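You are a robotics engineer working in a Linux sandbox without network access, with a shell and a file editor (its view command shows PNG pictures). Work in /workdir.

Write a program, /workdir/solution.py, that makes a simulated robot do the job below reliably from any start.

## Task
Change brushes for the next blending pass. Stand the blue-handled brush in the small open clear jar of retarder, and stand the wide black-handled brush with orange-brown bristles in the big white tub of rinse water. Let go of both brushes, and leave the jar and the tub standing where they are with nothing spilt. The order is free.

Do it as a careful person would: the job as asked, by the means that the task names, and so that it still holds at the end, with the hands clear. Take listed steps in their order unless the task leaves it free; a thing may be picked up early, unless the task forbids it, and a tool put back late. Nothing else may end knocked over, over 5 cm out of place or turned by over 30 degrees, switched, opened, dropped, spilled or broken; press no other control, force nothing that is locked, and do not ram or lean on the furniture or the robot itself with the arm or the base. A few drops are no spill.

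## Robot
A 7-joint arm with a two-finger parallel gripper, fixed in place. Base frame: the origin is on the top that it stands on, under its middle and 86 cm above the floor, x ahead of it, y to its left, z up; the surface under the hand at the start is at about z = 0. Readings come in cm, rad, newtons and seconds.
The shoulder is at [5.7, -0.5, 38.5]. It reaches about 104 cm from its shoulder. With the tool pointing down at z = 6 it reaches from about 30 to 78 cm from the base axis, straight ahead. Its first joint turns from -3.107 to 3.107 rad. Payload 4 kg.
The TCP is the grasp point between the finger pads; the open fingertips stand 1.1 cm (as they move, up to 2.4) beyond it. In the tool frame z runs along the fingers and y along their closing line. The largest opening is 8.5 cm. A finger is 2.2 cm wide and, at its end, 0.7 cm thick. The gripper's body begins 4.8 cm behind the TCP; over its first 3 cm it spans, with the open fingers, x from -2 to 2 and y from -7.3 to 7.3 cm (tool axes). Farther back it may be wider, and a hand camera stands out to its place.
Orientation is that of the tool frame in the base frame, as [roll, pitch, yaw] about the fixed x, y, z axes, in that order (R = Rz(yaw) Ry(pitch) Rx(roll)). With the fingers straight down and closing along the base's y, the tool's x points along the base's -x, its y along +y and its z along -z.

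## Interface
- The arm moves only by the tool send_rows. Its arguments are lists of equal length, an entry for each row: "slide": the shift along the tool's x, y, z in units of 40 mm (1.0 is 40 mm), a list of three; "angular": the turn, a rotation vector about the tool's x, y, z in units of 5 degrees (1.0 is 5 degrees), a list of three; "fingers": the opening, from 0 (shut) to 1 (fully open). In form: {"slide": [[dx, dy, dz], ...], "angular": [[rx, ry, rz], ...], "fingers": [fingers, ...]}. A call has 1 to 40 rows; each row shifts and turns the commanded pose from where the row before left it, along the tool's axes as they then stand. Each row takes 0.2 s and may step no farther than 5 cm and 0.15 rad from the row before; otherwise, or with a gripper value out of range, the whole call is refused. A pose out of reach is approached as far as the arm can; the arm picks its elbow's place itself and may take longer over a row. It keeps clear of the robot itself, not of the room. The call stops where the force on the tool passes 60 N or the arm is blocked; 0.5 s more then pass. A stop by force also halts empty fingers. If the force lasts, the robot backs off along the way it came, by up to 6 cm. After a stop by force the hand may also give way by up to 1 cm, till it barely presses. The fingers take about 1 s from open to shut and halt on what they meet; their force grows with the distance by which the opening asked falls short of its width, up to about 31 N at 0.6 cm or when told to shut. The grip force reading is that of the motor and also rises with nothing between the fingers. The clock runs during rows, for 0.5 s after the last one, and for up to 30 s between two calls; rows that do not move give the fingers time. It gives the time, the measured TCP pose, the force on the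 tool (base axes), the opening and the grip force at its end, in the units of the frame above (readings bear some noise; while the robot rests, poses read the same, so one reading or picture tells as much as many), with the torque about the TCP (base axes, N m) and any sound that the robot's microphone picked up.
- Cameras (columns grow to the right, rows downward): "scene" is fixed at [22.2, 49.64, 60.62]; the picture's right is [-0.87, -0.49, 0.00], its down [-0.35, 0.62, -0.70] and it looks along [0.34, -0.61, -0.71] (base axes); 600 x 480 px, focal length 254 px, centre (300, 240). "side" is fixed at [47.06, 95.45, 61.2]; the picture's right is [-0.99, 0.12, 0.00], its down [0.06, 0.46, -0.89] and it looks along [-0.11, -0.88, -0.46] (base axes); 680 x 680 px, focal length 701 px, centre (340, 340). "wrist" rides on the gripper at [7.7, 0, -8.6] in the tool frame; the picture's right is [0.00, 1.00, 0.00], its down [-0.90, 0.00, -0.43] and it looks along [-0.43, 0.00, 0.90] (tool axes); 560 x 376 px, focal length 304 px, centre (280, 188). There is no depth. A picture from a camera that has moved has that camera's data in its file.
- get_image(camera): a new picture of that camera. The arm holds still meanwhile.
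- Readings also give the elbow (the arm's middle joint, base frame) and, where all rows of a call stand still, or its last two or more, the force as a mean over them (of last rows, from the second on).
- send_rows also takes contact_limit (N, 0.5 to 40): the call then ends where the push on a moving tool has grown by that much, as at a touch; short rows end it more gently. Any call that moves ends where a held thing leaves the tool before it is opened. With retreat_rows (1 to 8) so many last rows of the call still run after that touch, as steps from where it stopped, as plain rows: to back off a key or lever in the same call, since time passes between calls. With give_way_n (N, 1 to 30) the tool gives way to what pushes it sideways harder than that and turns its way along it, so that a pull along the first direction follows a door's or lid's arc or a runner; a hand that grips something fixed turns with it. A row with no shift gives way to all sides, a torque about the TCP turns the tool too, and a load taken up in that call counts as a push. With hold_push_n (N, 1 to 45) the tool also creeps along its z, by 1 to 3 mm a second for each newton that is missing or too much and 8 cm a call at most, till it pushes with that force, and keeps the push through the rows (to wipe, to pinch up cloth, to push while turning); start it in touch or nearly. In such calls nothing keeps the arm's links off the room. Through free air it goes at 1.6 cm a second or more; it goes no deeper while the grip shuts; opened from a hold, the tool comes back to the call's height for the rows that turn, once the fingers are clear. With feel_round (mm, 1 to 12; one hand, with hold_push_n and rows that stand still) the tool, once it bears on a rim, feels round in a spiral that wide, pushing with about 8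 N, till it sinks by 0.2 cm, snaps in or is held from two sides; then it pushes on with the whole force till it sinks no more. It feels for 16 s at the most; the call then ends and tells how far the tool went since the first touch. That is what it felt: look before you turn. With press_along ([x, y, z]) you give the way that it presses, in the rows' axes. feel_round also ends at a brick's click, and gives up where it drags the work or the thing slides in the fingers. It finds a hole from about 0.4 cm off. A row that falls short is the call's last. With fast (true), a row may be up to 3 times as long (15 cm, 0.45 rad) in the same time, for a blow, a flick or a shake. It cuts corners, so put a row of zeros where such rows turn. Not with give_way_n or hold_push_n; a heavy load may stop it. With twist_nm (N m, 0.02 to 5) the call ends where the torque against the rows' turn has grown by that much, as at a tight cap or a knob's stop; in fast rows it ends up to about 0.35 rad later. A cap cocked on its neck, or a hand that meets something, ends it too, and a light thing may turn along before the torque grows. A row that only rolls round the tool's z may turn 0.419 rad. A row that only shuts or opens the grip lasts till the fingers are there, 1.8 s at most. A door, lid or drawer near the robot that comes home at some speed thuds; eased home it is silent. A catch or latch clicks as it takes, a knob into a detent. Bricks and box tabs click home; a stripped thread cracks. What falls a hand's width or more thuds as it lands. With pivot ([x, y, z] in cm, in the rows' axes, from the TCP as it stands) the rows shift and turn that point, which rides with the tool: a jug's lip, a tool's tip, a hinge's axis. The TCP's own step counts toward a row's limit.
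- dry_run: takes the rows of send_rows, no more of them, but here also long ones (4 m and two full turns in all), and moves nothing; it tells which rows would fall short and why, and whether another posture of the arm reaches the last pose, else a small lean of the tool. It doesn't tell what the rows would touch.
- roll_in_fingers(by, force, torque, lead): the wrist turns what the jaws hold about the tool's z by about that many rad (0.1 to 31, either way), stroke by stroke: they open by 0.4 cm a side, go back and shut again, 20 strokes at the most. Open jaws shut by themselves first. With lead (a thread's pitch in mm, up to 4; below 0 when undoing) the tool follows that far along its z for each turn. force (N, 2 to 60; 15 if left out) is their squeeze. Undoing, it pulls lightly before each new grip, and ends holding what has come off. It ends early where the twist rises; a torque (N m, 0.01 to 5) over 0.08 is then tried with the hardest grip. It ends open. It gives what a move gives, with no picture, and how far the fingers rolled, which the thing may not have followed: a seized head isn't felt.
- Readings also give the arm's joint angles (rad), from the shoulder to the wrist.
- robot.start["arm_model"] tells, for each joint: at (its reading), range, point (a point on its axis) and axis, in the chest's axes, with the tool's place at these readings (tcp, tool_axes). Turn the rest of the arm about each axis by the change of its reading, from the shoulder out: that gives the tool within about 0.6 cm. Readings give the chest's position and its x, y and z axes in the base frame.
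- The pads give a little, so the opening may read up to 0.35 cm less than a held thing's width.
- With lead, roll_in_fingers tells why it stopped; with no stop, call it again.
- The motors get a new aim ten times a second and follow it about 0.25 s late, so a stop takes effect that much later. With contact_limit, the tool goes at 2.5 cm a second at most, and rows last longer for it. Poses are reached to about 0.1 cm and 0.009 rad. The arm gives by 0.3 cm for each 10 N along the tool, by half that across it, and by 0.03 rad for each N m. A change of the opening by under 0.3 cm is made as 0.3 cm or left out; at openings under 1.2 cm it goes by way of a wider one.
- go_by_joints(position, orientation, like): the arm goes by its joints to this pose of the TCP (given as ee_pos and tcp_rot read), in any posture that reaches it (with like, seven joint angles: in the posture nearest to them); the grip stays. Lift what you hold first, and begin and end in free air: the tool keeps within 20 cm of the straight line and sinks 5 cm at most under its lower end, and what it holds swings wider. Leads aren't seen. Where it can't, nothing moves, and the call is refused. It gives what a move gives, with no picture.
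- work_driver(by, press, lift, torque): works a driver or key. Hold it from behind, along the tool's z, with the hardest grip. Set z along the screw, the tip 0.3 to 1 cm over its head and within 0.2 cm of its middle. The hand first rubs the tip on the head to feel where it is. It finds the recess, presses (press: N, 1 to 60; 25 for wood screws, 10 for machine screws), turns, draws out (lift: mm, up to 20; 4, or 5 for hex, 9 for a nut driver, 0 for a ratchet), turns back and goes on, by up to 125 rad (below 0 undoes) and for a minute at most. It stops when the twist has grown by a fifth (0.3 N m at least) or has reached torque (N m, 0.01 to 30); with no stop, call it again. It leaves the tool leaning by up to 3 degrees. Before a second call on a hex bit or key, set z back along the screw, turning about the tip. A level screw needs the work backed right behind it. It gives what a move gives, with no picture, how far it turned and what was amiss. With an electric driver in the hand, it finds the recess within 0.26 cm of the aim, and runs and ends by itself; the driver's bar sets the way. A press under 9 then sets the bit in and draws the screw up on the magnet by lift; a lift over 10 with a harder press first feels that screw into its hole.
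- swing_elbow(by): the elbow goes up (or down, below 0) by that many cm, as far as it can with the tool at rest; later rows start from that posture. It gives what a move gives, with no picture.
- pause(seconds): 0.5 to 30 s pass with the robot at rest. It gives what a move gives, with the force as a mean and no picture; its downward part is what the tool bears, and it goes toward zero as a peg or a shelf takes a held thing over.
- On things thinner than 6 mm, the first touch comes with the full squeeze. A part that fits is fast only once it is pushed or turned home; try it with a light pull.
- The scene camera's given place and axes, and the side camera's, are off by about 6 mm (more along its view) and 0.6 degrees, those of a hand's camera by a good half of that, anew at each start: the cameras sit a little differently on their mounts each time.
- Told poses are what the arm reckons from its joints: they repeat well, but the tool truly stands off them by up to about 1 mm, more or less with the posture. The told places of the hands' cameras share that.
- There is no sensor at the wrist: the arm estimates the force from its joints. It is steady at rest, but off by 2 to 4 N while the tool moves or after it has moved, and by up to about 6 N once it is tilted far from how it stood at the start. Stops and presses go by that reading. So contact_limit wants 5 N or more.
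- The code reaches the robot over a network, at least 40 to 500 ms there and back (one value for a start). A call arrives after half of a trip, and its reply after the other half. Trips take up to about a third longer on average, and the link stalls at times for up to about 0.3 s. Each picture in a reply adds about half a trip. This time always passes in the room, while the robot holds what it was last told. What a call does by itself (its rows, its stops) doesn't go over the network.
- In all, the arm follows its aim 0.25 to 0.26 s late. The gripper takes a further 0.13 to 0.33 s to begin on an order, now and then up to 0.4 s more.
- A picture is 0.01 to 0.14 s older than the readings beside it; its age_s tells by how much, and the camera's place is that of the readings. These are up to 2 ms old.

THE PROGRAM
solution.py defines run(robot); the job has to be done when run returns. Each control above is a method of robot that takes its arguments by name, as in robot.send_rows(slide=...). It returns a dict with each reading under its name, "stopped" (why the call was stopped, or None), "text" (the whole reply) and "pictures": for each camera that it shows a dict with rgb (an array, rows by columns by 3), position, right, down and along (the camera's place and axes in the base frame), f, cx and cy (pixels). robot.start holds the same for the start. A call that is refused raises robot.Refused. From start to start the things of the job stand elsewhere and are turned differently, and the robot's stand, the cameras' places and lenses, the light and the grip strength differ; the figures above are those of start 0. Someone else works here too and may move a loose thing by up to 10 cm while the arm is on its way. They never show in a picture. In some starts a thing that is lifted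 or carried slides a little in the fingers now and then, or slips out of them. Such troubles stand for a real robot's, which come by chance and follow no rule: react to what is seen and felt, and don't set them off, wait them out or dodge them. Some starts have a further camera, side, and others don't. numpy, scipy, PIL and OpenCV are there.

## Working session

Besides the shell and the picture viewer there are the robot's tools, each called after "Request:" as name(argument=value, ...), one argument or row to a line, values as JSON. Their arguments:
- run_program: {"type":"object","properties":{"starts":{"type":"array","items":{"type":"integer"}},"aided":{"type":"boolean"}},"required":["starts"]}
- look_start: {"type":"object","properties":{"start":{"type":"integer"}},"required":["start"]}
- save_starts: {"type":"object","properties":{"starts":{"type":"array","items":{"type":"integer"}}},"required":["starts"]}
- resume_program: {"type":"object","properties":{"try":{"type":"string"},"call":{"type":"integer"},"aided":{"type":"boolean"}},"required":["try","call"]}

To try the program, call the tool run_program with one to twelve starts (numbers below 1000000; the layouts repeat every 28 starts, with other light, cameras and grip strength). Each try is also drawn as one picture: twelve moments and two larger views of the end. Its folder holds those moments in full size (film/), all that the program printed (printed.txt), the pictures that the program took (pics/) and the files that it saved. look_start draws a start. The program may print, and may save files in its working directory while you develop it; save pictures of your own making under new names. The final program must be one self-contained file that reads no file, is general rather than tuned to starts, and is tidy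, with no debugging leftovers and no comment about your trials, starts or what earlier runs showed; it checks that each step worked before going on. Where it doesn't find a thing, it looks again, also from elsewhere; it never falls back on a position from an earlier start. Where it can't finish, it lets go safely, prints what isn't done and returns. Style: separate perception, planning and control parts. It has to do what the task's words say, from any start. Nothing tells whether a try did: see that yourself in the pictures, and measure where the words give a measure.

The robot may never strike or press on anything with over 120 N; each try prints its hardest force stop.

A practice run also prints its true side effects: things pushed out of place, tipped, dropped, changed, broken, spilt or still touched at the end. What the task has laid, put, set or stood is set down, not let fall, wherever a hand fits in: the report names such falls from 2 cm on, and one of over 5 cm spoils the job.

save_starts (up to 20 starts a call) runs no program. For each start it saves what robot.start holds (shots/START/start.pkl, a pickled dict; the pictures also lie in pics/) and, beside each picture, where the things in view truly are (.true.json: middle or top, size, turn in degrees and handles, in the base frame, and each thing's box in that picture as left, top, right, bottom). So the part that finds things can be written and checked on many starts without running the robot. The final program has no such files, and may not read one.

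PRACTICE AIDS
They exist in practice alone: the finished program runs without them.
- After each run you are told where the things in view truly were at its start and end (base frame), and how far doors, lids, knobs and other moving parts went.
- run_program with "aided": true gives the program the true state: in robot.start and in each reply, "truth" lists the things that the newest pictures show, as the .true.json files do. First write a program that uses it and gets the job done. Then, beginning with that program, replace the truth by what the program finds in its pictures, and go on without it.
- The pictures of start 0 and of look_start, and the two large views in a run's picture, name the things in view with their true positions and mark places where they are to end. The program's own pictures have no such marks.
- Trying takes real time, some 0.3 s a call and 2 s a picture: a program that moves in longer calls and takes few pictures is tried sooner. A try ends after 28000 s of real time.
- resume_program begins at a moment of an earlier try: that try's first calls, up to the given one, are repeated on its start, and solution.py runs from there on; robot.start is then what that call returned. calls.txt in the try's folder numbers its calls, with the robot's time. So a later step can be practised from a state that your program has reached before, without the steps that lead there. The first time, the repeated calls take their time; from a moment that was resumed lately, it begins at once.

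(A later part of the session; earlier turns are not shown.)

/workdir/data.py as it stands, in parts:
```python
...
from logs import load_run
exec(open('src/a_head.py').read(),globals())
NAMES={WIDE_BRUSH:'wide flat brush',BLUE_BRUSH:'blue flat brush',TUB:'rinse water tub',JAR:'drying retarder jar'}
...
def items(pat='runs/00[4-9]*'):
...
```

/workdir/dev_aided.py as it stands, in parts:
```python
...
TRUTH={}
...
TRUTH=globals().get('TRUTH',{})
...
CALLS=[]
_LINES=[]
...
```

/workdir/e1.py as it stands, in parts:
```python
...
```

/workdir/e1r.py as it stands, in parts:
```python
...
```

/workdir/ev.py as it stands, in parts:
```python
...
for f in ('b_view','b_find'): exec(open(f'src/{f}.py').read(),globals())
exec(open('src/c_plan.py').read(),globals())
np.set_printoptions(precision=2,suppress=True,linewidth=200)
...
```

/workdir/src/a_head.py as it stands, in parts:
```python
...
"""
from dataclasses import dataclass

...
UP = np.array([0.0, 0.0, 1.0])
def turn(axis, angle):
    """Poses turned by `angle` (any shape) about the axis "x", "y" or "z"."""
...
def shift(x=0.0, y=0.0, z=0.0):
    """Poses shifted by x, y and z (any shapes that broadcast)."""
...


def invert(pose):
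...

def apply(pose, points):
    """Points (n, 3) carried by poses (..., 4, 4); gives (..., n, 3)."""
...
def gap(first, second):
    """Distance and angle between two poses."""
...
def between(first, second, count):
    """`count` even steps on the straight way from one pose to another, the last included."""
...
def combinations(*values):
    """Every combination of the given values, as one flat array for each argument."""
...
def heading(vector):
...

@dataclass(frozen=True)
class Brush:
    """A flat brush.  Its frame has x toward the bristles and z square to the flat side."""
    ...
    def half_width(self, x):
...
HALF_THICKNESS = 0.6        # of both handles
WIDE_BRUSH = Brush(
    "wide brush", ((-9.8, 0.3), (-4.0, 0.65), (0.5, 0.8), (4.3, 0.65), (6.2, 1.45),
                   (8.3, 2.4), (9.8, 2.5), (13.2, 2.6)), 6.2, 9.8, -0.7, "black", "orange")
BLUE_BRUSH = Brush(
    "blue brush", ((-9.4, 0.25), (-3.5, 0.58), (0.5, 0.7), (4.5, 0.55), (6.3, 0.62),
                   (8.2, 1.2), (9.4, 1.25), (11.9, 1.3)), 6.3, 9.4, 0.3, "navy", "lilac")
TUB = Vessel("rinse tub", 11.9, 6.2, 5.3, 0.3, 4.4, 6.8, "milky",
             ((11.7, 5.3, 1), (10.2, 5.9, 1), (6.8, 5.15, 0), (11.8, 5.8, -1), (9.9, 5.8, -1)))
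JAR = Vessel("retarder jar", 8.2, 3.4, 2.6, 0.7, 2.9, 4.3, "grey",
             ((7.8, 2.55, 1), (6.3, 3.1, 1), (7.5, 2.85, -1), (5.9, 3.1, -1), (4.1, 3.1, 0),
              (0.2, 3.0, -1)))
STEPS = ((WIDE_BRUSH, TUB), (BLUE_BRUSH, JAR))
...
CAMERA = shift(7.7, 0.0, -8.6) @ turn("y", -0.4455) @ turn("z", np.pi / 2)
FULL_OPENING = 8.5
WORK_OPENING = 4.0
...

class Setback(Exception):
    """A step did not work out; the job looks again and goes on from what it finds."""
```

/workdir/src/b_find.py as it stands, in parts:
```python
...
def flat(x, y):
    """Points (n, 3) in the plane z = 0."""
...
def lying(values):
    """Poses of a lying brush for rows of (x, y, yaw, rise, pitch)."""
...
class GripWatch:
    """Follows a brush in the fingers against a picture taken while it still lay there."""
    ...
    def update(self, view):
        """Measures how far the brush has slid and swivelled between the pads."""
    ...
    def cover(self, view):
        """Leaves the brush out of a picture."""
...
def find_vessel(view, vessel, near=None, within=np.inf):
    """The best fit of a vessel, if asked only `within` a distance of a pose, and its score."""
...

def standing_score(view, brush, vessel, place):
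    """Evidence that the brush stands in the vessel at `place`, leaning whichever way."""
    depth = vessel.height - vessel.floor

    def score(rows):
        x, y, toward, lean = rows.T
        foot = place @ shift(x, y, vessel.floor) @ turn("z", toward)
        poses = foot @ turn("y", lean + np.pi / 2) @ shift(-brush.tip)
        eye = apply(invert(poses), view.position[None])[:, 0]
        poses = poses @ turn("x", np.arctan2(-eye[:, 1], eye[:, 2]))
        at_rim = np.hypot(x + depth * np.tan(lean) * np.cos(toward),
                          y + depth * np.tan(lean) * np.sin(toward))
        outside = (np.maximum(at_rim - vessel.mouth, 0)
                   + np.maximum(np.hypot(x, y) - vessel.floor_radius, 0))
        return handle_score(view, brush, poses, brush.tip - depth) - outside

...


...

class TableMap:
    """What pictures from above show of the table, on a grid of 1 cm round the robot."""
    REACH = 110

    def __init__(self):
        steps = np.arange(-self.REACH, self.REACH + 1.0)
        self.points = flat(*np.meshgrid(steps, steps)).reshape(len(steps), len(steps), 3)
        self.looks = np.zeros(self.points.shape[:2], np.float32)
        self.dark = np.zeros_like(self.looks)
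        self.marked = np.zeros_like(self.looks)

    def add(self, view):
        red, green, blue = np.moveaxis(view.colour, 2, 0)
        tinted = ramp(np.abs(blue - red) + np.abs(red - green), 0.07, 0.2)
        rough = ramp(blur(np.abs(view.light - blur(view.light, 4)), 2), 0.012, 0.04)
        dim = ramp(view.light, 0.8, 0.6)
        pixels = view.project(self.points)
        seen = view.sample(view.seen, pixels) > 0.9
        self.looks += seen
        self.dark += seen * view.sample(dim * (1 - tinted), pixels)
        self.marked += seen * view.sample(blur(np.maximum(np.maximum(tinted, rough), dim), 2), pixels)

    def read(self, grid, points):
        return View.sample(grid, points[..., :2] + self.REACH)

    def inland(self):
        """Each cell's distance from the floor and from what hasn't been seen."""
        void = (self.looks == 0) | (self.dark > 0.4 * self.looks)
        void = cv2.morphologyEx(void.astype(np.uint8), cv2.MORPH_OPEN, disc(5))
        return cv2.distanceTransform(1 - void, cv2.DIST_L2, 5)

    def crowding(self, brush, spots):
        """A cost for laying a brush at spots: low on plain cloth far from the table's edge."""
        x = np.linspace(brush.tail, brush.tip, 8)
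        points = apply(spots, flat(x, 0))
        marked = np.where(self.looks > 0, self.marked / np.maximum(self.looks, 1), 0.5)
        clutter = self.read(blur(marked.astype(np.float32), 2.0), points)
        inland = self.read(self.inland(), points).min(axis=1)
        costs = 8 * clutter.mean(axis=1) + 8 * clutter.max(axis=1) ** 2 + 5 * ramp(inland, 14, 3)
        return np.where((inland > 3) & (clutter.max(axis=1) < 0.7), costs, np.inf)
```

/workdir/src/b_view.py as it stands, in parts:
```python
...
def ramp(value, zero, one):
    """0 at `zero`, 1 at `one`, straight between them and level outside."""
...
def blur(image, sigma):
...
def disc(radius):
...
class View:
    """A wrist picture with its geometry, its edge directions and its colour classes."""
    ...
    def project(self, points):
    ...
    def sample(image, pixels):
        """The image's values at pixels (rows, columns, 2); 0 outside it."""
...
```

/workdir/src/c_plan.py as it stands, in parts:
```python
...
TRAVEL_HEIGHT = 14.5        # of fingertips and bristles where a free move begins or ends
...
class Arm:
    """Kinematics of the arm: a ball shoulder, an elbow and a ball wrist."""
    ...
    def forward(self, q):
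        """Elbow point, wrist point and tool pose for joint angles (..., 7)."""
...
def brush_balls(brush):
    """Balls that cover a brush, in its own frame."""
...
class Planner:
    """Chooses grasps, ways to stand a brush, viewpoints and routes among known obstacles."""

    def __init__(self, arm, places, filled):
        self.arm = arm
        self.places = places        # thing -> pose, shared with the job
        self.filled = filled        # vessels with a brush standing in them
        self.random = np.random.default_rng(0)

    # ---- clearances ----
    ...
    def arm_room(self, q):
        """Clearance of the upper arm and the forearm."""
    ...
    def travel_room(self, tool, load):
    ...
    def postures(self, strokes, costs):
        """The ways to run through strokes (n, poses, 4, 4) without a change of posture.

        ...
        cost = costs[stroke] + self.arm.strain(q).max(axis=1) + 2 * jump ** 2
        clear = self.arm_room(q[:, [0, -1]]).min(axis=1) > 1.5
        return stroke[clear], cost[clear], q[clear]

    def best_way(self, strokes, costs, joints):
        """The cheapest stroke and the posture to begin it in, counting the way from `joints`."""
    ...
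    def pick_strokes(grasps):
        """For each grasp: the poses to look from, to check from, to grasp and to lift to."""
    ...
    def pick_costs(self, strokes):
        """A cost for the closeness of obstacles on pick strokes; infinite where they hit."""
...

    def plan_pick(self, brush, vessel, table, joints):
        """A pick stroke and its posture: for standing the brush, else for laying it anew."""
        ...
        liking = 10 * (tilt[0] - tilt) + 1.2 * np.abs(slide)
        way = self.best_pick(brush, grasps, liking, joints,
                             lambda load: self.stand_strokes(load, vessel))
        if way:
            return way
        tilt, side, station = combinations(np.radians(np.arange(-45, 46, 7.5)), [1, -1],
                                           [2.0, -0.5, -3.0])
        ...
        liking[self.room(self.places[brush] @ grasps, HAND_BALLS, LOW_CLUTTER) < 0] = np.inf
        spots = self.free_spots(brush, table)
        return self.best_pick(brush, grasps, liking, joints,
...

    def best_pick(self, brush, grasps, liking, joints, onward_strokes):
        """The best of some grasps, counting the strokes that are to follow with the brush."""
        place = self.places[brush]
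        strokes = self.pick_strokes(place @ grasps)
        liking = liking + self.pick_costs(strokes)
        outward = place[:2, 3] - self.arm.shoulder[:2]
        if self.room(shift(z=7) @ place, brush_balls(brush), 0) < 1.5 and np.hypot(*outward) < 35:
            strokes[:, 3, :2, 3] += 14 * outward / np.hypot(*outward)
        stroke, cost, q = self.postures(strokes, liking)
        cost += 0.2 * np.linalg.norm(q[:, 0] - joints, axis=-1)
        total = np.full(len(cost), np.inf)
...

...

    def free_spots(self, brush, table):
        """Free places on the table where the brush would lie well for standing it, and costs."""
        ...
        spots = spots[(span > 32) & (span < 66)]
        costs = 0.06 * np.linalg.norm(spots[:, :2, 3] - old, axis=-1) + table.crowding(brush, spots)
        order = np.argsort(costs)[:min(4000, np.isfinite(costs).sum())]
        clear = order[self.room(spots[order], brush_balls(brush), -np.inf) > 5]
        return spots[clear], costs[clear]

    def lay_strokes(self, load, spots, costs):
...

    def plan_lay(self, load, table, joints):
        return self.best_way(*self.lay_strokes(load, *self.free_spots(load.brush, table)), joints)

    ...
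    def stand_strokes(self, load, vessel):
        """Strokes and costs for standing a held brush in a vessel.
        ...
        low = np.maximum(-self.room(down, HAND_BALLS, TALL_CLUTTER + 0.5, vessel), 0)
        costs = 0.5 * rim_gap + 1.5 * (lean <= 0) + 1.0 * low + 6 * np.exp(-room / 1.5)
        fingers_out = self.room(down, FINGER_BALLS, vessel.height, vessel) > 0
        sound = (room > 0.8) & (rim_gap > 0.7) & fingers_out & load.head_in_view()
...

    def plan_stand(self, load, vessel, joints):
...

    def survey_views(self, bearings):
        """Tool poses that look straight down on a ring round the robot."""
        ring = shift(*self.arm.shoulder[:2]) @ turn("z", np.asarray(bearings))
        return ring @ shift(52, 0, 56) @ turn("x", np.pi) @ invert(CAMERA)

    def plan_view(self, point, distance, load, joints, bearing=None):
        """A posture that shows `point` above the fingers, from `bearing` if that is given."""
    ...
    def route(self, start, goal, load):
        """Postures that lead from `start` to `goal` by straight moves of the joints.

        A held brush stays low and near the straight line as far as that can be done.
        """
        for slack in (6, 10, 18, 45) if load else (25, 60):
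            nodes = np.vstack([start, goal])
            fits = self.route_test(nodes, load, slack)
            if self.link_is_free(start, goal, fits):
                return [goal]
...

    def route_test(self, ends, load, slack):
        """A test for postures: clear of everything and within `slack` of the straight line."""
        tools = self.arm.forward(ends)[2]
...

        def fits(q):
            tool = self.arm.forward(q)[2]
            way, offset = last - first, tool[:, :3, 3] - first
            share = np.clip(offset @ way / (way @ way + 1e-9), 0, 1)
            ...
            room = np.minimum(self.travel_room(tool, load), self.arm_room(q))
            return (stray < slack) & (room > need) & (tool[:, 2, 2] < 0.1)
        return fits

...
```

View /workdir/v/a.png

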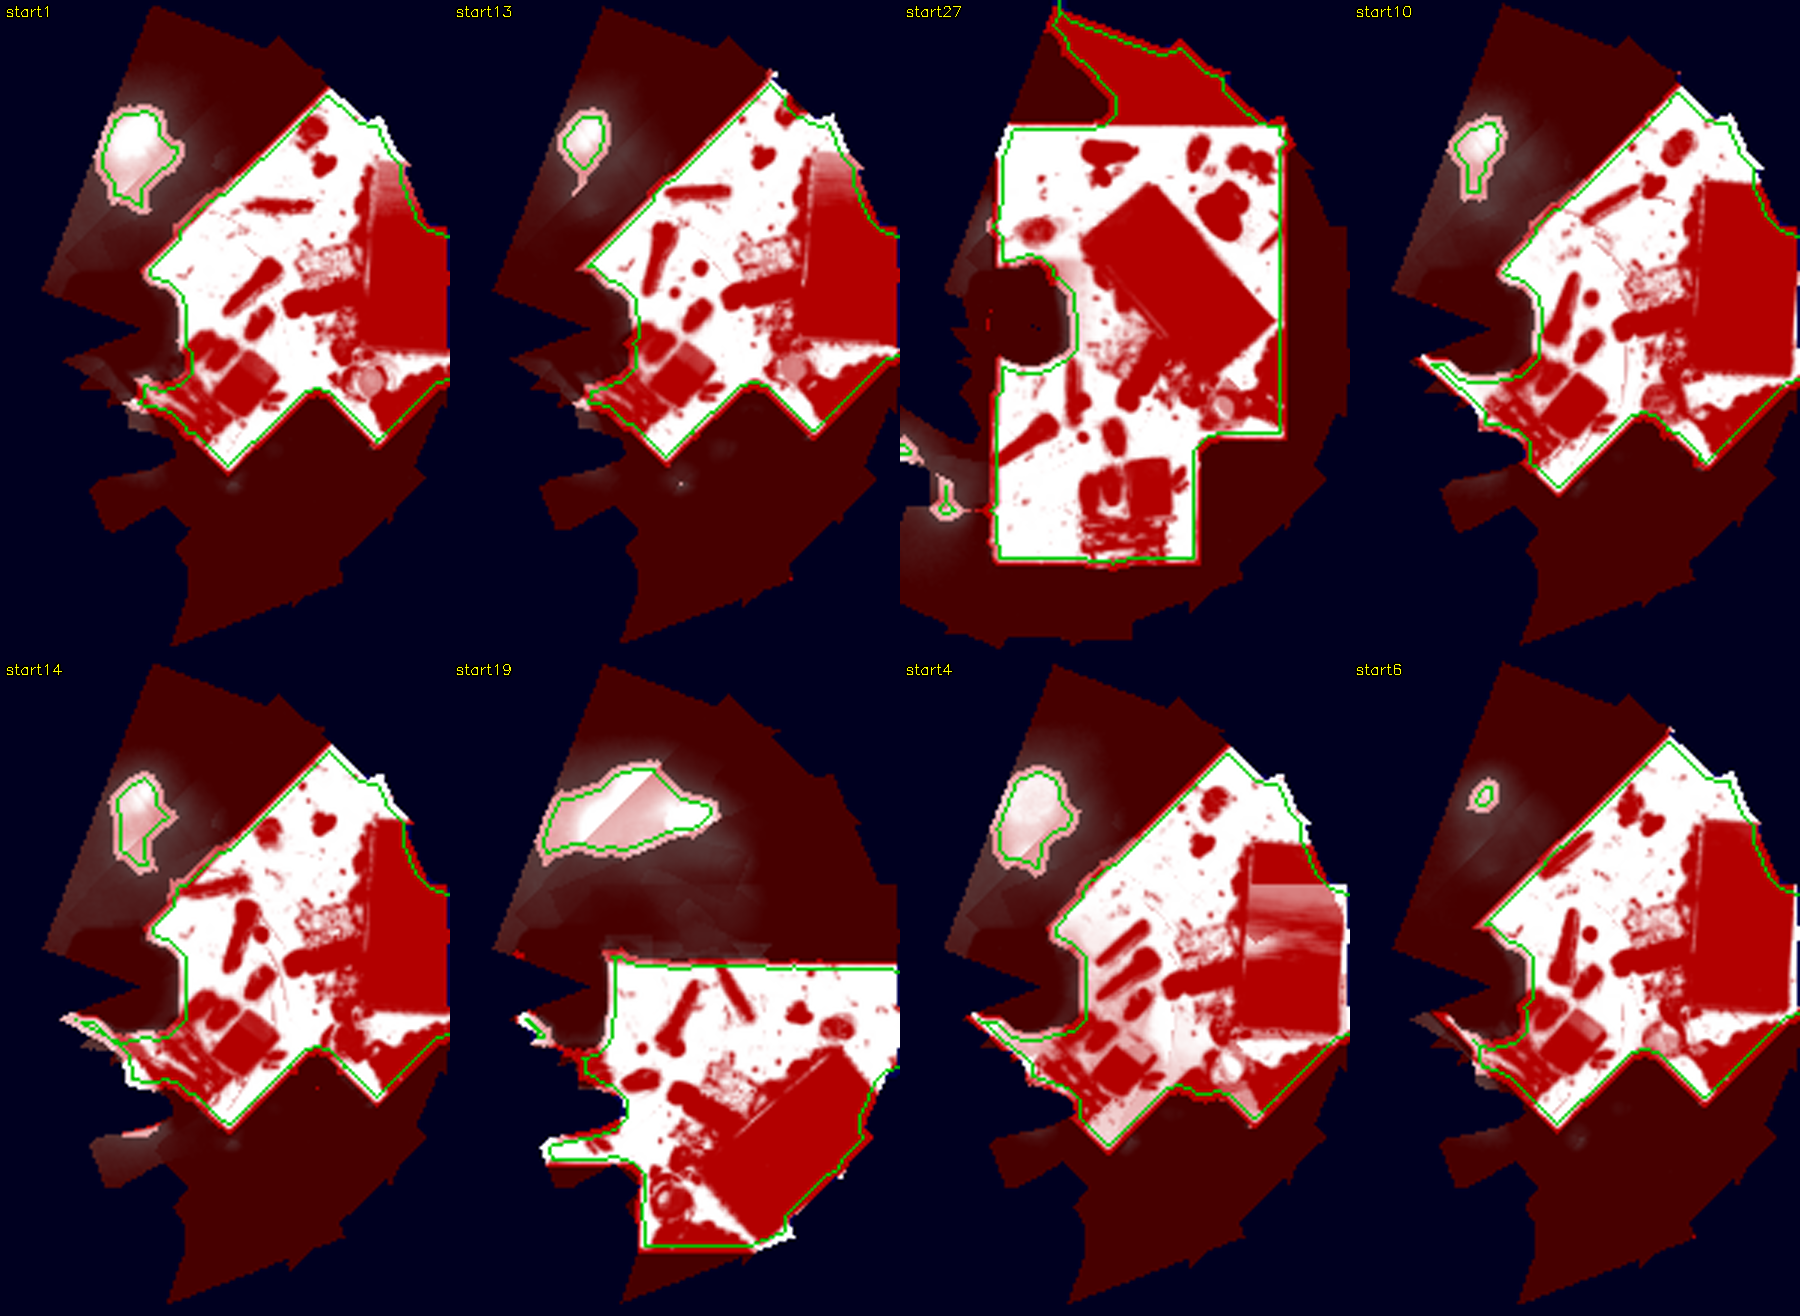

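```bash
cd /workdir && python3 - <<'E'
s=open('src/b_find.py').read()
a=s.index("class TableMap")
s=s[:a]+'''class TableMap:
    """What pictures from above show of the table, on a grid of 1 cm round the robot."""
    REACH = 110

    def __init__(self):
        steps = np.arange(-self.REACH, self.REACH + 1.0)
        self.points = flat(*np.meshgrid(steps, steps)).reshape(len(steps), len(steps), 3)
        self.looks, self.dark, self.marked, self.edge_distance = np.zeros(
            (4, len(steps), len(steps)), np.float32)

    def add(self, view):
        red, green, blue = np.moveaxis(view.colour, 2, 0)
        tinted = ramp(np.abs(blue - red) + np.abs(red - green), 0.07, 0.2)
        rough = ramp(blur(np.abs(view.light - blur(view.light, 4)), 2), 0.01, 0.03)
        dim = ramp(view.light, 0.8, 0.6)
        pixels = view.project(self.points)
        seen = view.sample(view.seen, pixels) > 0.9
        self.looks += seen
        self.dark += seen * view.sample(dim * (1 - tinted), pixels)
        self.marked += seen * view.sample(blur(np.max([tinted, rough, dim], axis=0), 2), pixels)
        void = (self.looks == 0) | (self.dark > 0.4 * self.looks)
        void = cv2.morphologyEx(void.astype(np.uint8), cv2.MORPH_OPEN, disc(5))
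        _, labels = cv2.connectedComponents(1 - void)
        top = labels == np.bincount(labels[labels > 0], minlength=2).argmax()
        self.edge_distance = cv2.distanceTransform((top & (void == 0)).astype(np.uint8), cv2.DIST_L2, 5)

    def erase(self, brush, place):
        """Counts the cloth under a lying brush as plain."""
        x, y, _ = np.moveaxis(apply(invert(place), self.points), -1, 0)
        beyond = np.maximum(np.maximum(brush.tail - x, x - brush.tip), np.abs(y) - brush.half_width(x))
        self.marked[beyond < 2.2] = 0

    def read(self, grid, points):
        return View.sample(grid, points[..., :2] + self.REACH)

    def inland(self, brush, poses):
        """How far a brush at poses (n, 4, 4) keeps from the table's edge and from unseen parts."""
        points = apply(poses, flat(np.linspace(brush.tail + 4, brush.tip - 2, 4), 0))
        return self.read(self.edge_distance, points).min(axis=1)

    def crowding(self, brush, spots):
        """A cost for laying a brush at spots: low on plain cloth far from the table's edge."""
        marked = np.where(self.looks > 0, self.marked / np.maximum(self.looks, 1), 1)
        points = apply(spots, flat(np.linspace(brush.tail, brush.tip, 8), 0))
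        clutter = self.read(blur(marked.astype(np.float32), 2.0), points)
        inland = self.inland(brush, spots)
        costs = 8 * clutter.mean(axis=1) + 16 * clutter.max(axis=1) ** 2 + 6 * ramp(inland, 16, 4)
        return np.where((inland > 4) & (clutter.max(axis=1) < 0.75), costs, np.inf)


'''
s=s.replace('''def standing_score(''','''def find(view, thing):
    return find_brush(view, thing) if isinstance(thing, Brush) else find_vessel(view, thing)


def standing_score(''')
open('src/b_find.py','w').write(s)

s=open('src/c_plan.py').read()
s=s.replace('''    def __init__(self, arm, places, filled):
        self.arm = arm
        self.places = places        # thing -> pose, shared with the job
        self.filled = filled        # vessels with a brush standing in them
        self.random = np.random.default_rng(0)
''','''    def __init__(self, arm, table, places, filled):
        self.arm = arm
        self.table = table
        self.places = places        # thing -> pose where it was last seen
        self.filled = filled        # vessels that may have a brush standing in them
        self.variety = 0.0          # chance added to the costs, so that a failed way isn't repeated
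        self.random = np.random.default_rng(0)
''')
s=s.replace('''        clear = self.arm_room(q[:, [0, -1]])''','''        cost += self.variety * self.random.random(len(costs))[stroke]
        clear = self.arm_room(q[:, [0, -1]])''')
s=s.replace("def plan_pick(self, brush, vessel, table, joints)","def plan_pick(self, brush, vessel, joints)")
s=s.replace("self.free_spots(brush, table)","self.free_spots(brush)").replace("def free_spots(self, brush, table)","def free_spots(self, brush)")
s=s.replace("def plan_lay(self, load, table, joints)","def plan_lay(self, load, joints)").replace("self.free_spots(load.brush, table)","self.free_spots(load.brush)")
s=s.replace('''        way = self.best_pick(brush, grasps, liking, joints,
                             lambda load: self.stand_strokes(load, vessel))
        if way:
            return way
''','''        if lies_flat(self.places[brush]):
            way = self.best_pick(brush, grasps, liking, joints,
                                 lambda load: self.stand_strokes(load, vessel))
            if way:
                return way
''')
s=s.replace('''        place = self.places[brush]
        strokes = self.pick_strokes(place @ grasps)
        liking = liking + self.pick_costs(strokes)
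        outward = place[:2, 3] - self.arm.shoulder[:2]
        if self.room(shift(z=7) @ place, brush_balls(brush), 0) < 1.5 and np.hypot(*outward) < 35:
            strokes[:, 3, :2, 3] += 14 * outward / np.hypot(*outward)
        stroke, cost, q = self.postures(strokes, liking)
''','''        strokes = self.pick_strokes(self.places[brush] @ grasps)
        strokes[:, 3, :2, 3] += self.lift_offset(brush)
        stroke, cost, q = self.postures(strokes, liking + self.pick_costs(strokes))
''')
s=s.replace('''    def plan_pick(''','''    def lift_offset(self, brush):
        """A sideways shift for lifting a brush clear of the stand and away from the table's edge."""
        size, way = combinations([0, 5, 10, 14], np.radians(np.arange(0, 360, 30)))
        x, y = size * np.cos(way), size * np.sin(way)
        share = np.linspace(0.3, 1, 5)[:, None]
        path = shift(share * x, share * y, share * TRAVEL_HEIGHT) @ self.places[brush]
        room = self.room(path, brush_balls(brush), -np.inf).min(axis=0)
        best = np.argmin(0.15 * size + 10 * ramp(room, 1.5, -0.6)
                         + 3 * ramp(self.table.inland(brush, path[-1]), 7, 0))
        return x[best], y[best]

    def plan_pick(''')
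s=s.replace('''        costs = 0.06 * np.linalg.norm(spots[:, :2, 3] - old, axis=-1) + table.crowding(brush, spots)
        order = np.argsort(costs)[:min(4000, np.isfinite(costs).sum())]
        clear = order[self.room(spots[order], brush_balls(brush), -np.inf) > 5]
        return spots[clear], costs[clear]
''','''        costs = (0.06 * np.linalg.norm(spots[:, :2, 3] - old, axis=-1)
                 + self.table.crowding(brush, spots))
        order = np.argsort(costs)[:min(6000, np.isfinite(costs).sum())]
        spots, costs = spots[order], costs[order]
        clear = self.room(spots, brush_balls(brush), -np.inf) > 5
        for other, vessel in STEPS:
            if other is not brush and other in self.places and vessel not in self.filled:
                ours = apply(spots, brush_balls(brush)[::3, :3])
                theirs = apply(self.places[other], brush_balls(other)[::3, :3])
                clear &= np.linalg.norm(ours[:, :, None] - theirs, axis=-1).min(axis=(1, 2)) > 6
        return spots[clear], costs[clear]
''')
s=s.replace('''        costs = 0.5 * rim_gap + 1.5 * (lean <= 0) + 1.0 * low + 6 * np.exp(-room / 1.5)
''','''        overhang = ramp(self.table.inland(brush, strokes[:, 0] @ load.pose), 7, 0)
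        costs = 0.5 * rim_gap + 1.5 * (lean <= 0) + low + 2 * overhang + 6 * np.exp(-room / 1.5)
''')
s=s.replace('''    def survey_views(self, bearings):
        """Tool poses that look straight down on a ring round the robot."""
        ring = shift(*self.arm.shoulder[:2]) @ turn("z", np.asarray(bearings))
        return ring @ shift(52, 0, 56) @ turn("x", np.pi) @ invert(CAMERA)
''','''    def sweeps(self):
        """Sets of tool poses that look down on rings round the robot, the likeliest parts first."""
        for radius, height, bearings in (
                (52, 56, (46, 23, 0, -23, -46)), (52, 56, (-69, -92)), (52, 56, (-115, -138)),
                (52, 56, (69, 92)), (40, 42, range(80, -141, -22)), (68, 44, range(-120, 81, 16))):
            ring = shift(*self.arm.shoulder[:2]) @ turn("z", np.radians(bearings))
            yield ring @ shift(radius, 0, height) @ turn("x", np.pi) @ invert(CAMERA)

    def plan_pose(self, tool, load, joints):
        """A posture for a tool pose in free air, or None."""
        costs = np.where(self.travel_room(tool[None], load) < 2, np.inf, 0)
        way = self.best_way(tool[None, None], costs, joints)
        return way and way[1]
''')
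s=s.replace('''        A held brush stays low and near the straight line as far as that can be done.
        """
        for slack in (6, 10, 18, 45) if load else (25, 60):
            nodes = np.vstack([start, goal])
            fits = self.route_test(nodes, load, slack)
''','''        A held brush stays low, over the table and near the straight line if that can be done.
        """
        limits = ((6, 6), (10, 6), (18, 4), (18, 0), (45, 0)) if load else ((25, 0), (60, 0))
        for slack, inland in limits:
            nodes = np.vstack([start, goal])
            fits = self.route_test(nodes, load, slack, inland)
''')
s=s.replace('''    def route_test(self, ends, load, slack):
        """A test for postures: clear of everything and within `slack` of the straight line."""''','''    def route_test(self, ends, load, slack, inland):
        """A test for postures: clear of everything and within `slack` of the straight line."""''')
s=s.replace('''
        def fits(q):
''','''        if inland:
            inland = min(inland, self.table.inland(load.brush, tools @ load.pose).min() - 0.5)

        def fits(q):
''')
s=s.replace('''            return (stray < slack) & (room > need) & (tool[:, 2, 2] < 0.1)
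''','''            over_table = inland <= 0 or self.table.inland(load.brush, tool @ load.pose) > inland
            return (stray < slack) & (room > need) & (tool[:, 2, 2] < 0.1) & over_table
''')
s=s.replace('''@dataclass
class Load:''','''def lies_flat(place):
    return place[2, 3] < HALF_THICKNESS + 0.3


@dataclass
class Load:''')
open('src/c_plan.py','w').write(s)

s=open('src/a_head.py').read()
s=s.replace('''class Setback(Exception):
    """A step did not work out; the job looks again and goes on from what it finds."""
''','''class Setback(Exception):
    """A step did not work out; the job looks again and goes on from what it finds."""


class Missing(Exception):
    """A thing was not found anywhere."""
''')
open('src/a_head.py','w').write(s)
E
cat > src/d_control.py <<'E'
# ======================================================================================
# Control
# ======================================================================================

TOUCH_FORCE = 7.0           # N
GUARD_FORCE = 12.0          # N
SURE = 0.76                 # a score that leaves no doubt about a thing
LIKELY = 0.5                # a score that is worth a closer look, or confirms an expected thing
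ROUNDS = 45                 # steps that one brush may take
PATIENCE = 14               # setbacks, other than slips, that one brush may take


class Hand:
    """Moves the robot and keeps its latest readings."""

    def __init__(self, robot):
        self.robot = robot
        self.state = robot.start
        self.asked = self.opening

    @property
    def pose(self):
        pose = shift(*self.state["ee_pos"])
        pose[:3, :3] = Rotation.from_euler("xyz", self.state["tcp_rot"]).as_matrix()
        return pose

    @property
    def joints(self):
        return np.array(self.state["joint angles"])

    @property
    def opening(self):
        return self.state["opening"]

    @property
    def holds(self):
        return self.asked == 0 and 0.3 < self.opening < 2.8

    def rows(self, poses, **options):
        """Runs rows through the poses; gives why they were stopped, or None."""
        steps = invert(np.concatenate([self.pose[None], poses[:-1]])) @ poses
        rotvecs = Rotation.from_matrix(steps[:, :3, :3]).as_rotvec()
        try:
            self.state = self.robot.send_rows(
                slide=(steps[:, :3, 3] / 4).tolist(), angular=(np.degrees(rotvecs) / 5).tolist(),
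                fingers=[min(self.asked / FULL_OPENING, 1.0)] * len(poses), **options)
        except self.robot.Refused as refusal:
            raise Setback(f"a straight move was refused ({refusal})") from refusal
        return self.state["stopped"]

    def straight(self, target, step):
        distance, angle = gap(self.pose, target)
        count = np.clip(np.ceil(max(distance / step, angle / min(0.05 * step, 0.12))), 1, 40)
        return between(self.pose, target, int(count))

    def move(self, target, step=2.0, guarded=False):
        """Goes straight to a pose and checks that it got there."""
        options = {"contact_limit": GUARD_FORCE} if guarded else {}
        stopped = self.rows(self.straight(target, step), **options)
        distance, angle = gap(self.pose, target)
        if distance > 0.6 or angle > 0.05:
            raise Setback(f"a straight move ended {distance:.1f} cm short ({stopped})")

    def feel(self, target):
        """Creeps toward a pose until the tool touches something; tells whether it did."""
        return self.rows(self.straight(target, 0.25), contact_limit=TOUCH_FORCE) is not None

    def swing(self, target, joints):
        """Goes by the joints to a pose in the given posture; False if the robot refuses."""
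        angles = Rotation.from_matrix(target[:3, :3]).as_euler("xyz")
        try:
            self.state = self.robot.go_by_joints(position=target[:3, 3].tolist(),
                                                 orientation=angles.tolist(), like=joints.tolist())
        except self.robot.Refused:
            return False
        if self.state["stopped"] or gap(self.pose, target)[0] > 1.5:
            raise Setback(f"a free move did not get through ({self.state['stopped']})")
        return True

    def grip(self, opening):
        self.asked = opening
        self.rows(np.stack([self.pose] * 3))

    def rest(self):
        self.state = self.robot.pause(seconds=0.5)

    def view(self):
        picture = self.robot.get_image(camera="wrist")["pictures"]["wrist"]
        return View(picture, self.pose, self.opening)


class Job:
    """Takes the steps, checks each one, and goes on from what it sees after a setback."""

    def __init__(self, robot):
        self.hand = Hand(robot)
        self.arm = Arm(robot.start)
        self.table = TableMap()
        self.places = {}
        self.doubted = {thing for step in STEPS for thing in step}
        self.filled = set()
        self.planner = Planner(self.arm, self.table, self.places, self.filled)
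        self.watch = None           # follows the brush in the fingers, if there is one
        self.trust_grip = False     # whether its pose is known well enough to aim it

    @property
    def load(self):
        return self.watch and Load(self.watch.brush, self.watch.pose)

    # ---- the course of the job ----

    def run(self):
        for brush, vessel in STEPS:
            if self.work(brush, vessel):
                print(f"The {brush.name} stands in the {vessel.name}.")
            else:
                self.give_up()
                print(f"NOT DONE: the {brush.name} was not stood in the {vessel.name}.")

    def work(self, brush, vessel):
        setbacks = 0
        for _ in range(ROUNDS):
            self.planner.variety = min(0.7 * setbacks, 5.0)
            try:
                if self.advance(brush, vessel):
                    return True
            except Missing as missing:
                print(missing)
                break
            except Setback as setback:
                slipped = self.recover(vessel)
                print(f"The {brush.name} slipped out." if slipped else f"Setback: {setback}.")
                setbacks += not slipped
                if setbacks >= PATIENCE:
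                    break
        return False

    def advance(self, brush, vessel):
        """Takes the next step with a brush; tells whether it is seen standing in its vessel."""
        if vessel in self.filled:
            if self.seen_standing(brush, vessel):
                return True
            self.filled.discard(vessel)
            self.doubted |= {brush, vessel}
        if not self.watch and abs(self.hand.opening - WORK_OPENING) > 0.5:
            self.hand.grip(WORK_OPENING)
        self.locate(vessel)
        if not self.watch:
            self.locate(brush)
            self.pick(brush, vessel)
        way = self.trust_grip and self.planner.plan_stand(self.load, vessel, self.hand.joints)
        if way:
            self.stand(vessel, *way)
        else:
            self.lay_down()
        return False

    def recover(self, vessel):
        """Brings the hand into free air after a setback; tells whether the brush slipped out."""
        self.hand.rest()
        slipped = bool(self.watch) and not self.hand.holds
        with suppress(Setback):
            if slipped:
                brush, pose = self.watch.brush, self.hand.pose @ self.watch.pose
                self.watch = None
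                self.places[brush] = shift(*pose[:2, 3], HALF_THICKNESS)
                self.doubted.add(brush)
                self.hand.grip(WORK_OPENING)
                tip = (pose @ shift(brush.tip))[:2, 3]
                if np.linalg.norm(tip - self.places[vessel][:2, 3]) < vessel.radius + 2:
                    self.filled.add(vessel)
                    self.hand.move(shift(z=3) @ self.hand.pose @ shift(z=-9), 1.0)
            elif not self.watch:
                self.hand.grip(WORK_OPENING)
            self.rise()
        return slipped

    def give_up(self):
        """Sets down a brush that is still held."""
        for _ in range(3):
            try:
                if self.watch:
                    self.lay_down()
            except Setback:
                with suppress(Setback):
                    self.rise()
                if not self.hand.holds:
                    self.watch = None
        if self.watch:
            with suppress(Setback):
                self.set_down(shift(z=-self.hand.pose[2, 3]) @ self.hand.pose)
                self.rise()

    # ---- moving about ----

    def rise(self):
        lack = 3.0 - self.planner.travel_room(self.hand.pose, self.load)
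        if lack > 1:
            self.hand.move(shift(z=lack) @ self.hand.pose)

    def travel(self, goal):
        for q in self.planner.route(self.hand.joints, goal, self.load):
            self.swing(q)

    def swing(self, goal, splits=3):
        """One straight move of the joints, taken in halves where the robot refuses it whole."""
        if not self.hand.swing(self.arm.forward(goal)[2], goal):
            if not splits:
                raise Setback("a free move was refused")
            self.swing((self.hand.joints + goal) / 2, splits - 1)
            self.swing(goal, splits - 1)
        self.check_hold()

    def check_hold(self):
        if self.watch and not self.hand.holds:
            raise Setback("the brush has left the fingers")

    # ---- finding things ----

    def view(self):
        """A picture; a held brush is measured in it and then left out of it."""
        view = self.hand.view()
        if self.watch:
            self.watch.update(view)
            self.watch.cover(view)
        return view

    def look_at(self, point, distance, bearing=None):
        joints = self.planner.plan_view(point, distance, self.load, self.hand.joints, bearing)
        if joints is None:
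            return None
        self.travel(joints)
        return self.view()

    def locate(self, thing):
        if thing in self.doubted and thing in self.places:
            self.inspect(thing, self.places[thing])
        if thing in self.doubted:
            self.search(thing)
        if thing in self.doubted:
            raise Missing(f"The {thing.name} was not found.")

    def accept(self, thing, place):
        self.places[thing] = place
        self.doubted.discard(thing)

    def inspect(self, thing, place):
        """Looks for a thing from close above a place, and again where it seems to be."""
        is_brush = isinstance(thing, Brush)
        for distance in (42, 38, 34) if is_brush else (31, 31, 28):
            view = self.look_at(place[:3, 3] + (0 if is_brush else 7) * UP, distance)
            found, score = find(view, thing) if view else (None, 0)
            if score < LIKELY - 0.1:
                return
            if score > SURE and (is_brush or gap(found, place)[0] < 4):
                self.accept(thing, found)
                return
            place = found

    def search(self, needed):
        """Sweeps the table until a thing is found, noting the other missing things on the way."""
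        for sweep in self.planner.sweeps():
            sightings = {thing: [] for step in STEPS for thing in step if thing in self.doubted}
            for tool in sweep:
                joints = self.planner.plan_pose(tool, self.load, self.hand.joints)
                if joints is not None:
                    self.travel(joints)
                    view = self.view()
                    self.table.add(view)
                    for thing, found in sightings.items():
                        found.append(find(view, thing))
            for thing, found in sightings.items():
                for place, score in sorted(found, key=lambda fit: -fit[1])[:2]:
                    if score > SURE and isinstance(thing, Brush):
                        self.accept(thing, place)
                    elif score > LIKELY:
                        self.inspect(thing, place)
                    if thing not in self.doubted:
                        break
            for brush, vessel in STEPS:
                if brush not in self.doubted and vessel not in self.filled:
                    self.table.erase(brush, self.places[brush])
            if needed not in self.doubted and self.places.keys() >= self.doubted - self.given_up:
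                return

    def seen_standing(self, brush, vessel):
        """Looks from above, and if need be from two sides, for the brush in the vessel."""
        outward = heading(self.places[vessel][:3, 3] - self.arm.shoulder)
        for bearing in (None, outward + 2.2, outward - 2.2):
            view = self.look_at(self.places[vessel][:3, 3] + 10 * UP, 38, bearing)
            place, score = find_vessel(view, vessel, self.places[vessel], 14) if view else (None, 0)
            if score > LIKELY:
                self.places[vessel] = place
                if standing_score(view, brush, vessel, place) > 0.35:
                    return True
        return False

    # ---- picking a brush up ----

    def pick(self, brush, vessel):
        way = self.planner.plan_pick(brush, vessel, self.hand.joints)
        if not way:
            self.doubted.add(brush)
            raise Setback(f"no grasp of the {brush.name} is in reach")
        stroke, joints = way
        self.travel(joints)
        stroke, _ = self.aim_at_brush(brush, stroke)
        for _ in range(3):
            self.hand.move(stroke[1])
            stroke, correction = self.aim_at_brush(brush, stroke)
            if correction < 0.7:
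                break
        place = self.places[brush]
        self.doubted.add(brush)
        self.hand.move(shift(z=0.6) @ stroke[2], 1.0, guarded=True)
        self.hand.feel(shift(z=-0.7 if lies_flat(place) else -1.7) @ stroke[2])
        self.hand.move(shift(z=0.3) @ self.hand.pose)
        self.hand.grip(0)
        if not self.hand.holds:
            raise Setback("the fingers did not shut on the handle")
        watch = GripWatch(self.hand.view(), brush, place)
        self.watch, self.trust_grip = watch, lies_flat(place) and watch.score > 0.3
        self.doubted.discard(brush)
        self.hand.move(shift(z=3) @ self.hand.pose, 1.0)
        self.check_hold()
        self.hand.move(stroke[3])
        self.check_hold()

    def aim_at_brush(self, brush, stroke):
        """A pick stroke corrected by a new picture, and the size of the correction."""
        place, score = find_brush(self.view(), brush)
        distance, angle = gap(place, self.places[brush]) if score > LIKELY else (np.inf, 0)
        if distance > 2.5 or angle > 0.2:
            self.doubted.add(brush)
            raise Setback(f"the {brush.name} is not where it was seen")
        stroke = place @ invert(self.places[brush]) @ stroke
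        self.places[brush] = place
        return stroke, distance + 10 * angle

    # ---- setting a brush down ----

    def aim_load(self, stroke):
        """A picture, and a stroke corrected for what the brush has slipped since it was planned."""
        before = self.watch.pose
        view = self.view()
        if self.watch.score < LIKELY:
            self.hand.rest()
            self.check_hold()
        return view, stroke @ before @ invert(self.watch.pose)

    def lay_down(self):
        way = self.planner.plan_lay(self.load, self.hand.joints)
        if not way:
            raise Setback("no free spot is in reach")
        stroke, joints = way
        self.travel(joints)
        _, stroke = self.aim_load(stroke)
        self.hand.move(shift(z=3.5) @ stroke[1])
        self.check_hold()
        self.set_down(shift(z=-0.4 if self.trust_grip else -2.0) @ stroke[1])
        self.hand.move(stroke[2])
        self.hand.move(stroke[3])

    def set_down(self, lowest):
        """Lowers the held brush until it touches, and lets go."""
        self.hand.feel(lowest)
        self.check_hold()
        self.hand.move(shift(z=0.15) @ self.hand.pose)
        pose = self.hand.pose @ self.watch.pose
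        self.places[self.watch.brush] = lying(np.array([*pose[:2, 3], heading(pose[:3, 0]), 0, 0]))
        self.watch = None
        self.hand.grip(WORK_OPENING)

    def check_vessel(self, view, vessel, least):
        """Makes sure that a picture from the side shows the vessel where it is held to be."""
        place, score = find_vessel(view, vessel, self.places[vessel], 14)
        if score > least:
            offset = place[:3, 3] - self.places[vessel][:3, 3]
            ahead, aside, _ = turn("z", -heading(place[:3, 3] - view.position))[:3, :3] @ offset
            if abs(ahead) < 2.4 and abs(aside) < 1.3:
                return
        self.doubted.add(vessel)
        raise Setback(f"the {vessel.name} is not where it was seen")

    def aim_bristles(self, stroke):
        """As aim_load, for a brush that has to be seen well and may not have slipped far."""
        view, aimed = self.aim_load(stroke)
        distance, angle = gap(aimed[2], stroke[2])
        if self.watch.score < LIKELY - 0.1:
            self.trust_grip = False
            raise Setback("the brush in the fingers is not seen well")
        if distance > 3 or angle > 0.15:
            raise Setback("the brush has shifted in the fingers")
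        return view, aimed

    def stand(self, vessel, stroke, joints):
        self.travel(joints)
        view, stroke = self.aim_bristles(stroke)
        self.check_vessel(view, vessel, 0.35)
        for pose in stroke[1:3]:
            self.hand.move(pose)
            self.check_hold()
        _, stroke = self.aim_bristles(stroke)
        if gap(self.hand.pose, stroke[2])[0] > 0.4:
            self.hand.move(stroke[2], 1.0)
        self.doubted.add(vessel)
        self.hand.move(stroke[3], 1.0, guarded=True)
        self.hand.move(shift(z=2.5) @ stroke[4], 1.0, guarded=True)
        self.hand.feel(shift(z=-0.3) @ stroke[4])
        self.check_hold()
        self.check_vessel(self.hand.view(), vessel, 0.2)
        self.doubted.discard(vessel)
        self.watch = None
        self.filled.add(vessel)
        self.hand.grip(WORK_OPENING)
        self.hand.move(stroke[5], 1.0)
        self.hand.move(shift(z=8) @ stroke[5])


def run(robot):
    Job(robot).run()
E
python3 - <<'E'
s=open('/workdir/src/d_control.py').read()
s=s.replace("            if needed not in self.doubted and self.places.keys() >= self.doubted - self.given_up:\n","            if needed not in self.doubted:\n")
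open('/workdir/src/d_control.py','w').write(s)
s=open('/workdir/src/a_head.py').read()
s=s.replace("from dataclasses import","from contextlib import suppress\nfrom dataclasses import")
open('/workdir/src/a_head.py','w').write(s)
E
cat > src/z_log.py <<'E'

import pickle as _pk, sys as _sys, traceback as _tb
LOG=[];CALLS=[];_LINES=[];TRUTH={};_T=[0]
NAMES={WIDE_BRUSH:'wide flat brush',BLUE_BRUSH:'blue flat brush',TUB:'rinse water tub',JAR:'drying retarder jar'}
def print(*a): _LINES.append('%5.1f '%_T[0]+' '.join(map(str,a)))
def _tp(T,name):
    t=T.get(name);b=T.get(name+' bristles')
    if t is None: return None
    c=np.array(t['centre'])
    if 'brush' not in name: return shift(*c[:2])
    if c[2]<0.8 or b is None: return shift(*c)@turn('z',np.radians(t['yaw']))
    x=np.array(b['pivot'])-c;x/=np.linalg.norm(x);y=np.array(b['axis']);y=y-x*(x@y);y/=np.linalg.norm(y)
    P=shift(*c);P[:3,:3]=np.stack([x,y,np.cross(x,y)],1);return P
def _fresh(): return {t['name']:t for t in LOG[-1]['truth'] or []}
def _r(x): return np.round(x,2).tolist()
_view=Hand.view
def _v(s):
    v=_view(s);f=_sys._getframe(1);names=[]
    while f and len(names)<4: names.append(f.f_code.co_name);f=f.f_back
    tag=[n for n in names if n not in('view','look_at','aim_load')][0];j=_JOB[0]
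    LOG[-1].update(tag=tag,tool=s.pose,opening=s.opening,load=j.load and (j.load.brush.name,j.load.pose));return v
Hand.view=_v
def _wrap(fn):
    def g(view,thing,*a):
        P,s=fn(view,thing,*a);Q=_tp(_fresh(),NAMES[thing]);e=''
        if P is not None and Q is not None: D=invert(Q)@P;e='err %s %.1f'%(_r(D[:3,3]),np.degrees(heading(D[:3,0])))
        if LOG[-1]['tag']!='search' or s>.5: print('  #%d'%(len(LOG)-1),LOG[-1]['tag'],thing.name,'%.2f'%s,P is not None and _r(P[:3,3]),e)
        return P,s
    return g
find_brush=_wrap(find_brush);find_vessel=_wrap(find_vessel)
def _werr(w,view):
    T=_fresh();n=NAMES[w.brush];e=''
    if n in T and n+' bristles' in T:
        Q=_tp(T,n);P=view.tool@w.pose
        e='tip err %s'%_r((invert(P@shift(w.brush.tip))@Q@shift(w.brush.tip))[:3,3])
    print('  #%d'%(len(LOG)-1),LOG[-1]['tag'],'held %.2f'%w.score,'slip',_r(w.slip),e)
_gi,_gu,_ss=GripWatch.__init__,GripWatch.update,standing_score
def _i(s,v,*a): _gi(s,v,*a);_werr(s,v)
def _u(s,v): _gu(s,v);_werr(s,v)
GripWatch.__init__,GripWatch.update=_i,_u
def standing_score(*a): s=_ss(*a);print('  standing %.2f'%s);return s
_feel=Hand.feel
def _f(s,t): r=_feel(s,t);print('  feel',_sys._getframe(1).f_code.co_name,r,'%.2f'%(s.pose[2,3]-t[2,3]),s.state['contact_force']);return r
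Hand.feel=_f
class _Spy:
    def __init__(s,r): s._r=r;s.start=r.start;s.Refused=r.Refused;s._up(r.start)
    def _up(s,r):
        for t in r.get('truth') or []:
            o=TRUTH.get(t['name'])
            if o and 'size' in t and 'bristles' not in t['name'] and np.linalg.norm(np.array(o['centre'])-t['centre'])>0.5 and ('brush' not in t['name'] or (t['centre'][2]<1.5 and o['centre'][2]<1.5)): print('   TRUTH moved',t['name'],o['centre'],t['centre'],o.get('yaw'),t.get('yaw'))
            TRUTH[t['name']]=t
    def __getattr__(s,n):
        f=getattr(s._r,n)
        def g(**k):
            try: r=f(**k)
            except s.Refused as e: print('   REFUSED',n,e);raise
            _T[0]=r.get('time_s',_T[0]);s._up(r)
            if n=='get_image':
                p=r['pictures'][k['camera']];LOG.append(dict(camera=k['camera'],t=_T[0],pic={a:b for a,b in p.items() if a!='rgb'},truth=r.get('truth'),all=dict(TRUTH)))
            else:
                extra=[l for l in r['text'].split('\n') if 'sound' in l or 'heard' in l]
                CALLS.append((_T[0],n,r['ee_pos'],r['joint angles'],np.round(k.get('like',[]),2).tolist(),r['opening'],r['contact_force'],r['stopped'],extra))
                if r['stopped'] and 'changed by as much' not in r['stopped'] or extra: print('   STOP',n,str(r['stopped'])[:70],extra,r['ee_pos'])
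            return r
        return g
_JOB=[]
def run(robot):
    import builtins
    try: _JOB.append(Job(_Spy(robot)));_JOB[0].run()
    except Exception: print('CRASH',_tb.format_exc())
    finally:
        open('notes.txt','w').write('\n'.join(_LINES))
        _pk.dump(LOG,open('log.pkl','wb'));open('moves.txt','w').write('\n'.join(map(str,CALLS)))
        builtins.print('\n'.join(l for l in _LINES if l[6]!=' '))
E
cat > build.sh <<'E'
#!/bin/bash
cd /workdir
cat src/a_head.py src/b_view.py src/b_find.py src/c_plan.py src/d_control.py > final.py
if [ "$1" = final ]; then cp final.py solution.py; else cat final.py src/z_log.py > solution.py; fi
python3 -c "import ast;ast.parse(open('solution.py').read())" && wc -l solution.py
E
chmod +x build.sh; ./build.sh; OMP_NUM_THREADS=1 timeout 570 python3 e1.py; python3 e1r.py | grep -v None | grep -v 'vis 0.00' | cut -c1-200
```

```text
1497 solution.py
time 0.2468039208850447 0.543372631072998
wide brush survey 328 good 126 score [0.56 0.7  1.01 1.27] err rms [0.44 0.52 0.   0.67] mean [ 0.16  0.04  0.   -0.29] max [0.87 1.22 0.   2.65]
   false max [np.float64(0.57), np.float64(0.58), np.float64(0.58), np.float64(0.59), np.float64(0.6), np.float64(0.61)]
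      006_start4 0 s 0.71 vis 0.77 [-1.13 -1.23  0.   -0.41] False
wide brush pick1 91 good 50 score [0.77 0.91 1.11 1.25] err rms [0.32 0.32 0.18 0.47] mean [ 0.12 -0.22  0.04 -0.14] max [0.75 0.69 1.06 0.99]
   false max [np.float64(0.3), np.float64(0.3), np.float64(0.3), np.float64(0.31), np.float64(0.39), np.float64(0.39)]
wide brush pick2 88 good 46 score [0.75 0.77 0.97 1.09] err rms [0.33 0.33 0.   0.83] mean [ 0.12 -0.18  0.   -0.13] max [0.89 1.3  0.   4.46]
   false max [np.float64(0.3), np.float64(0.3), np.float64(0.3), np.float64(0.34), np.float64(0.49), np.float64(0.6)]
      005_start1 9 s 0.38 vis 0.77 [ 0.51 -1.53  0.    6.1 ] False
blue brush survey 328 good 111 score [0.54 0.69 1.03 1.17] err rms [0.44 0.41 0.   0.69] mean [-0.02 -0.18  0.   -0.01] max [1.1  1.31 0.   2.19]
   false max [np.float64(0.46), np.float64(0.46), np.float64(0.47), np.float64(0.48), np.float64(0.48), np.float64(0.48)]
blue brush pick1 91 good 55 score [0.6  0.7  1.06 1.19] err rms [0.25 0.35 0.42 0.73] mean [-0.   -0.23  0.14 -0.08] max [0.55 1.03 1.55 3.27]
   false max [np.float64(0.3), np.float64(0.31), np.float64(0.31), np.float64(0.35), np.float64(0.41), np.float64(0.41)]
blue brush pick2 88 good 39 score [0.63 0.76 0.99 1.11] err rms [0.3  0.23 0.22 0.48] mean [-0.14 -0.16  0.05 -0.08] max [0.86 0.57 0.97 1.01]
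   false max [np.float64(0.24), np.float64(0.24), np.float64(0.29), np.float64(0.41), np.float64(0.42), np.float64(0.42)]
      005_start1 40 s 0.76 vis 0.70 [2.15 1.   1.27 5.53] False
      006_start15 9 s 0.65 vis 0.53 [ -0.82  -1.76   2.5  -13.57] False
      006_start3 41 s 0.78 vis 0.47 [-1.56 -1.04  0.    2.14] False
      006_start4 9 s 0.78 vis 0.53 [ -0.77  -2.96   2.54 -18.  ] False
```

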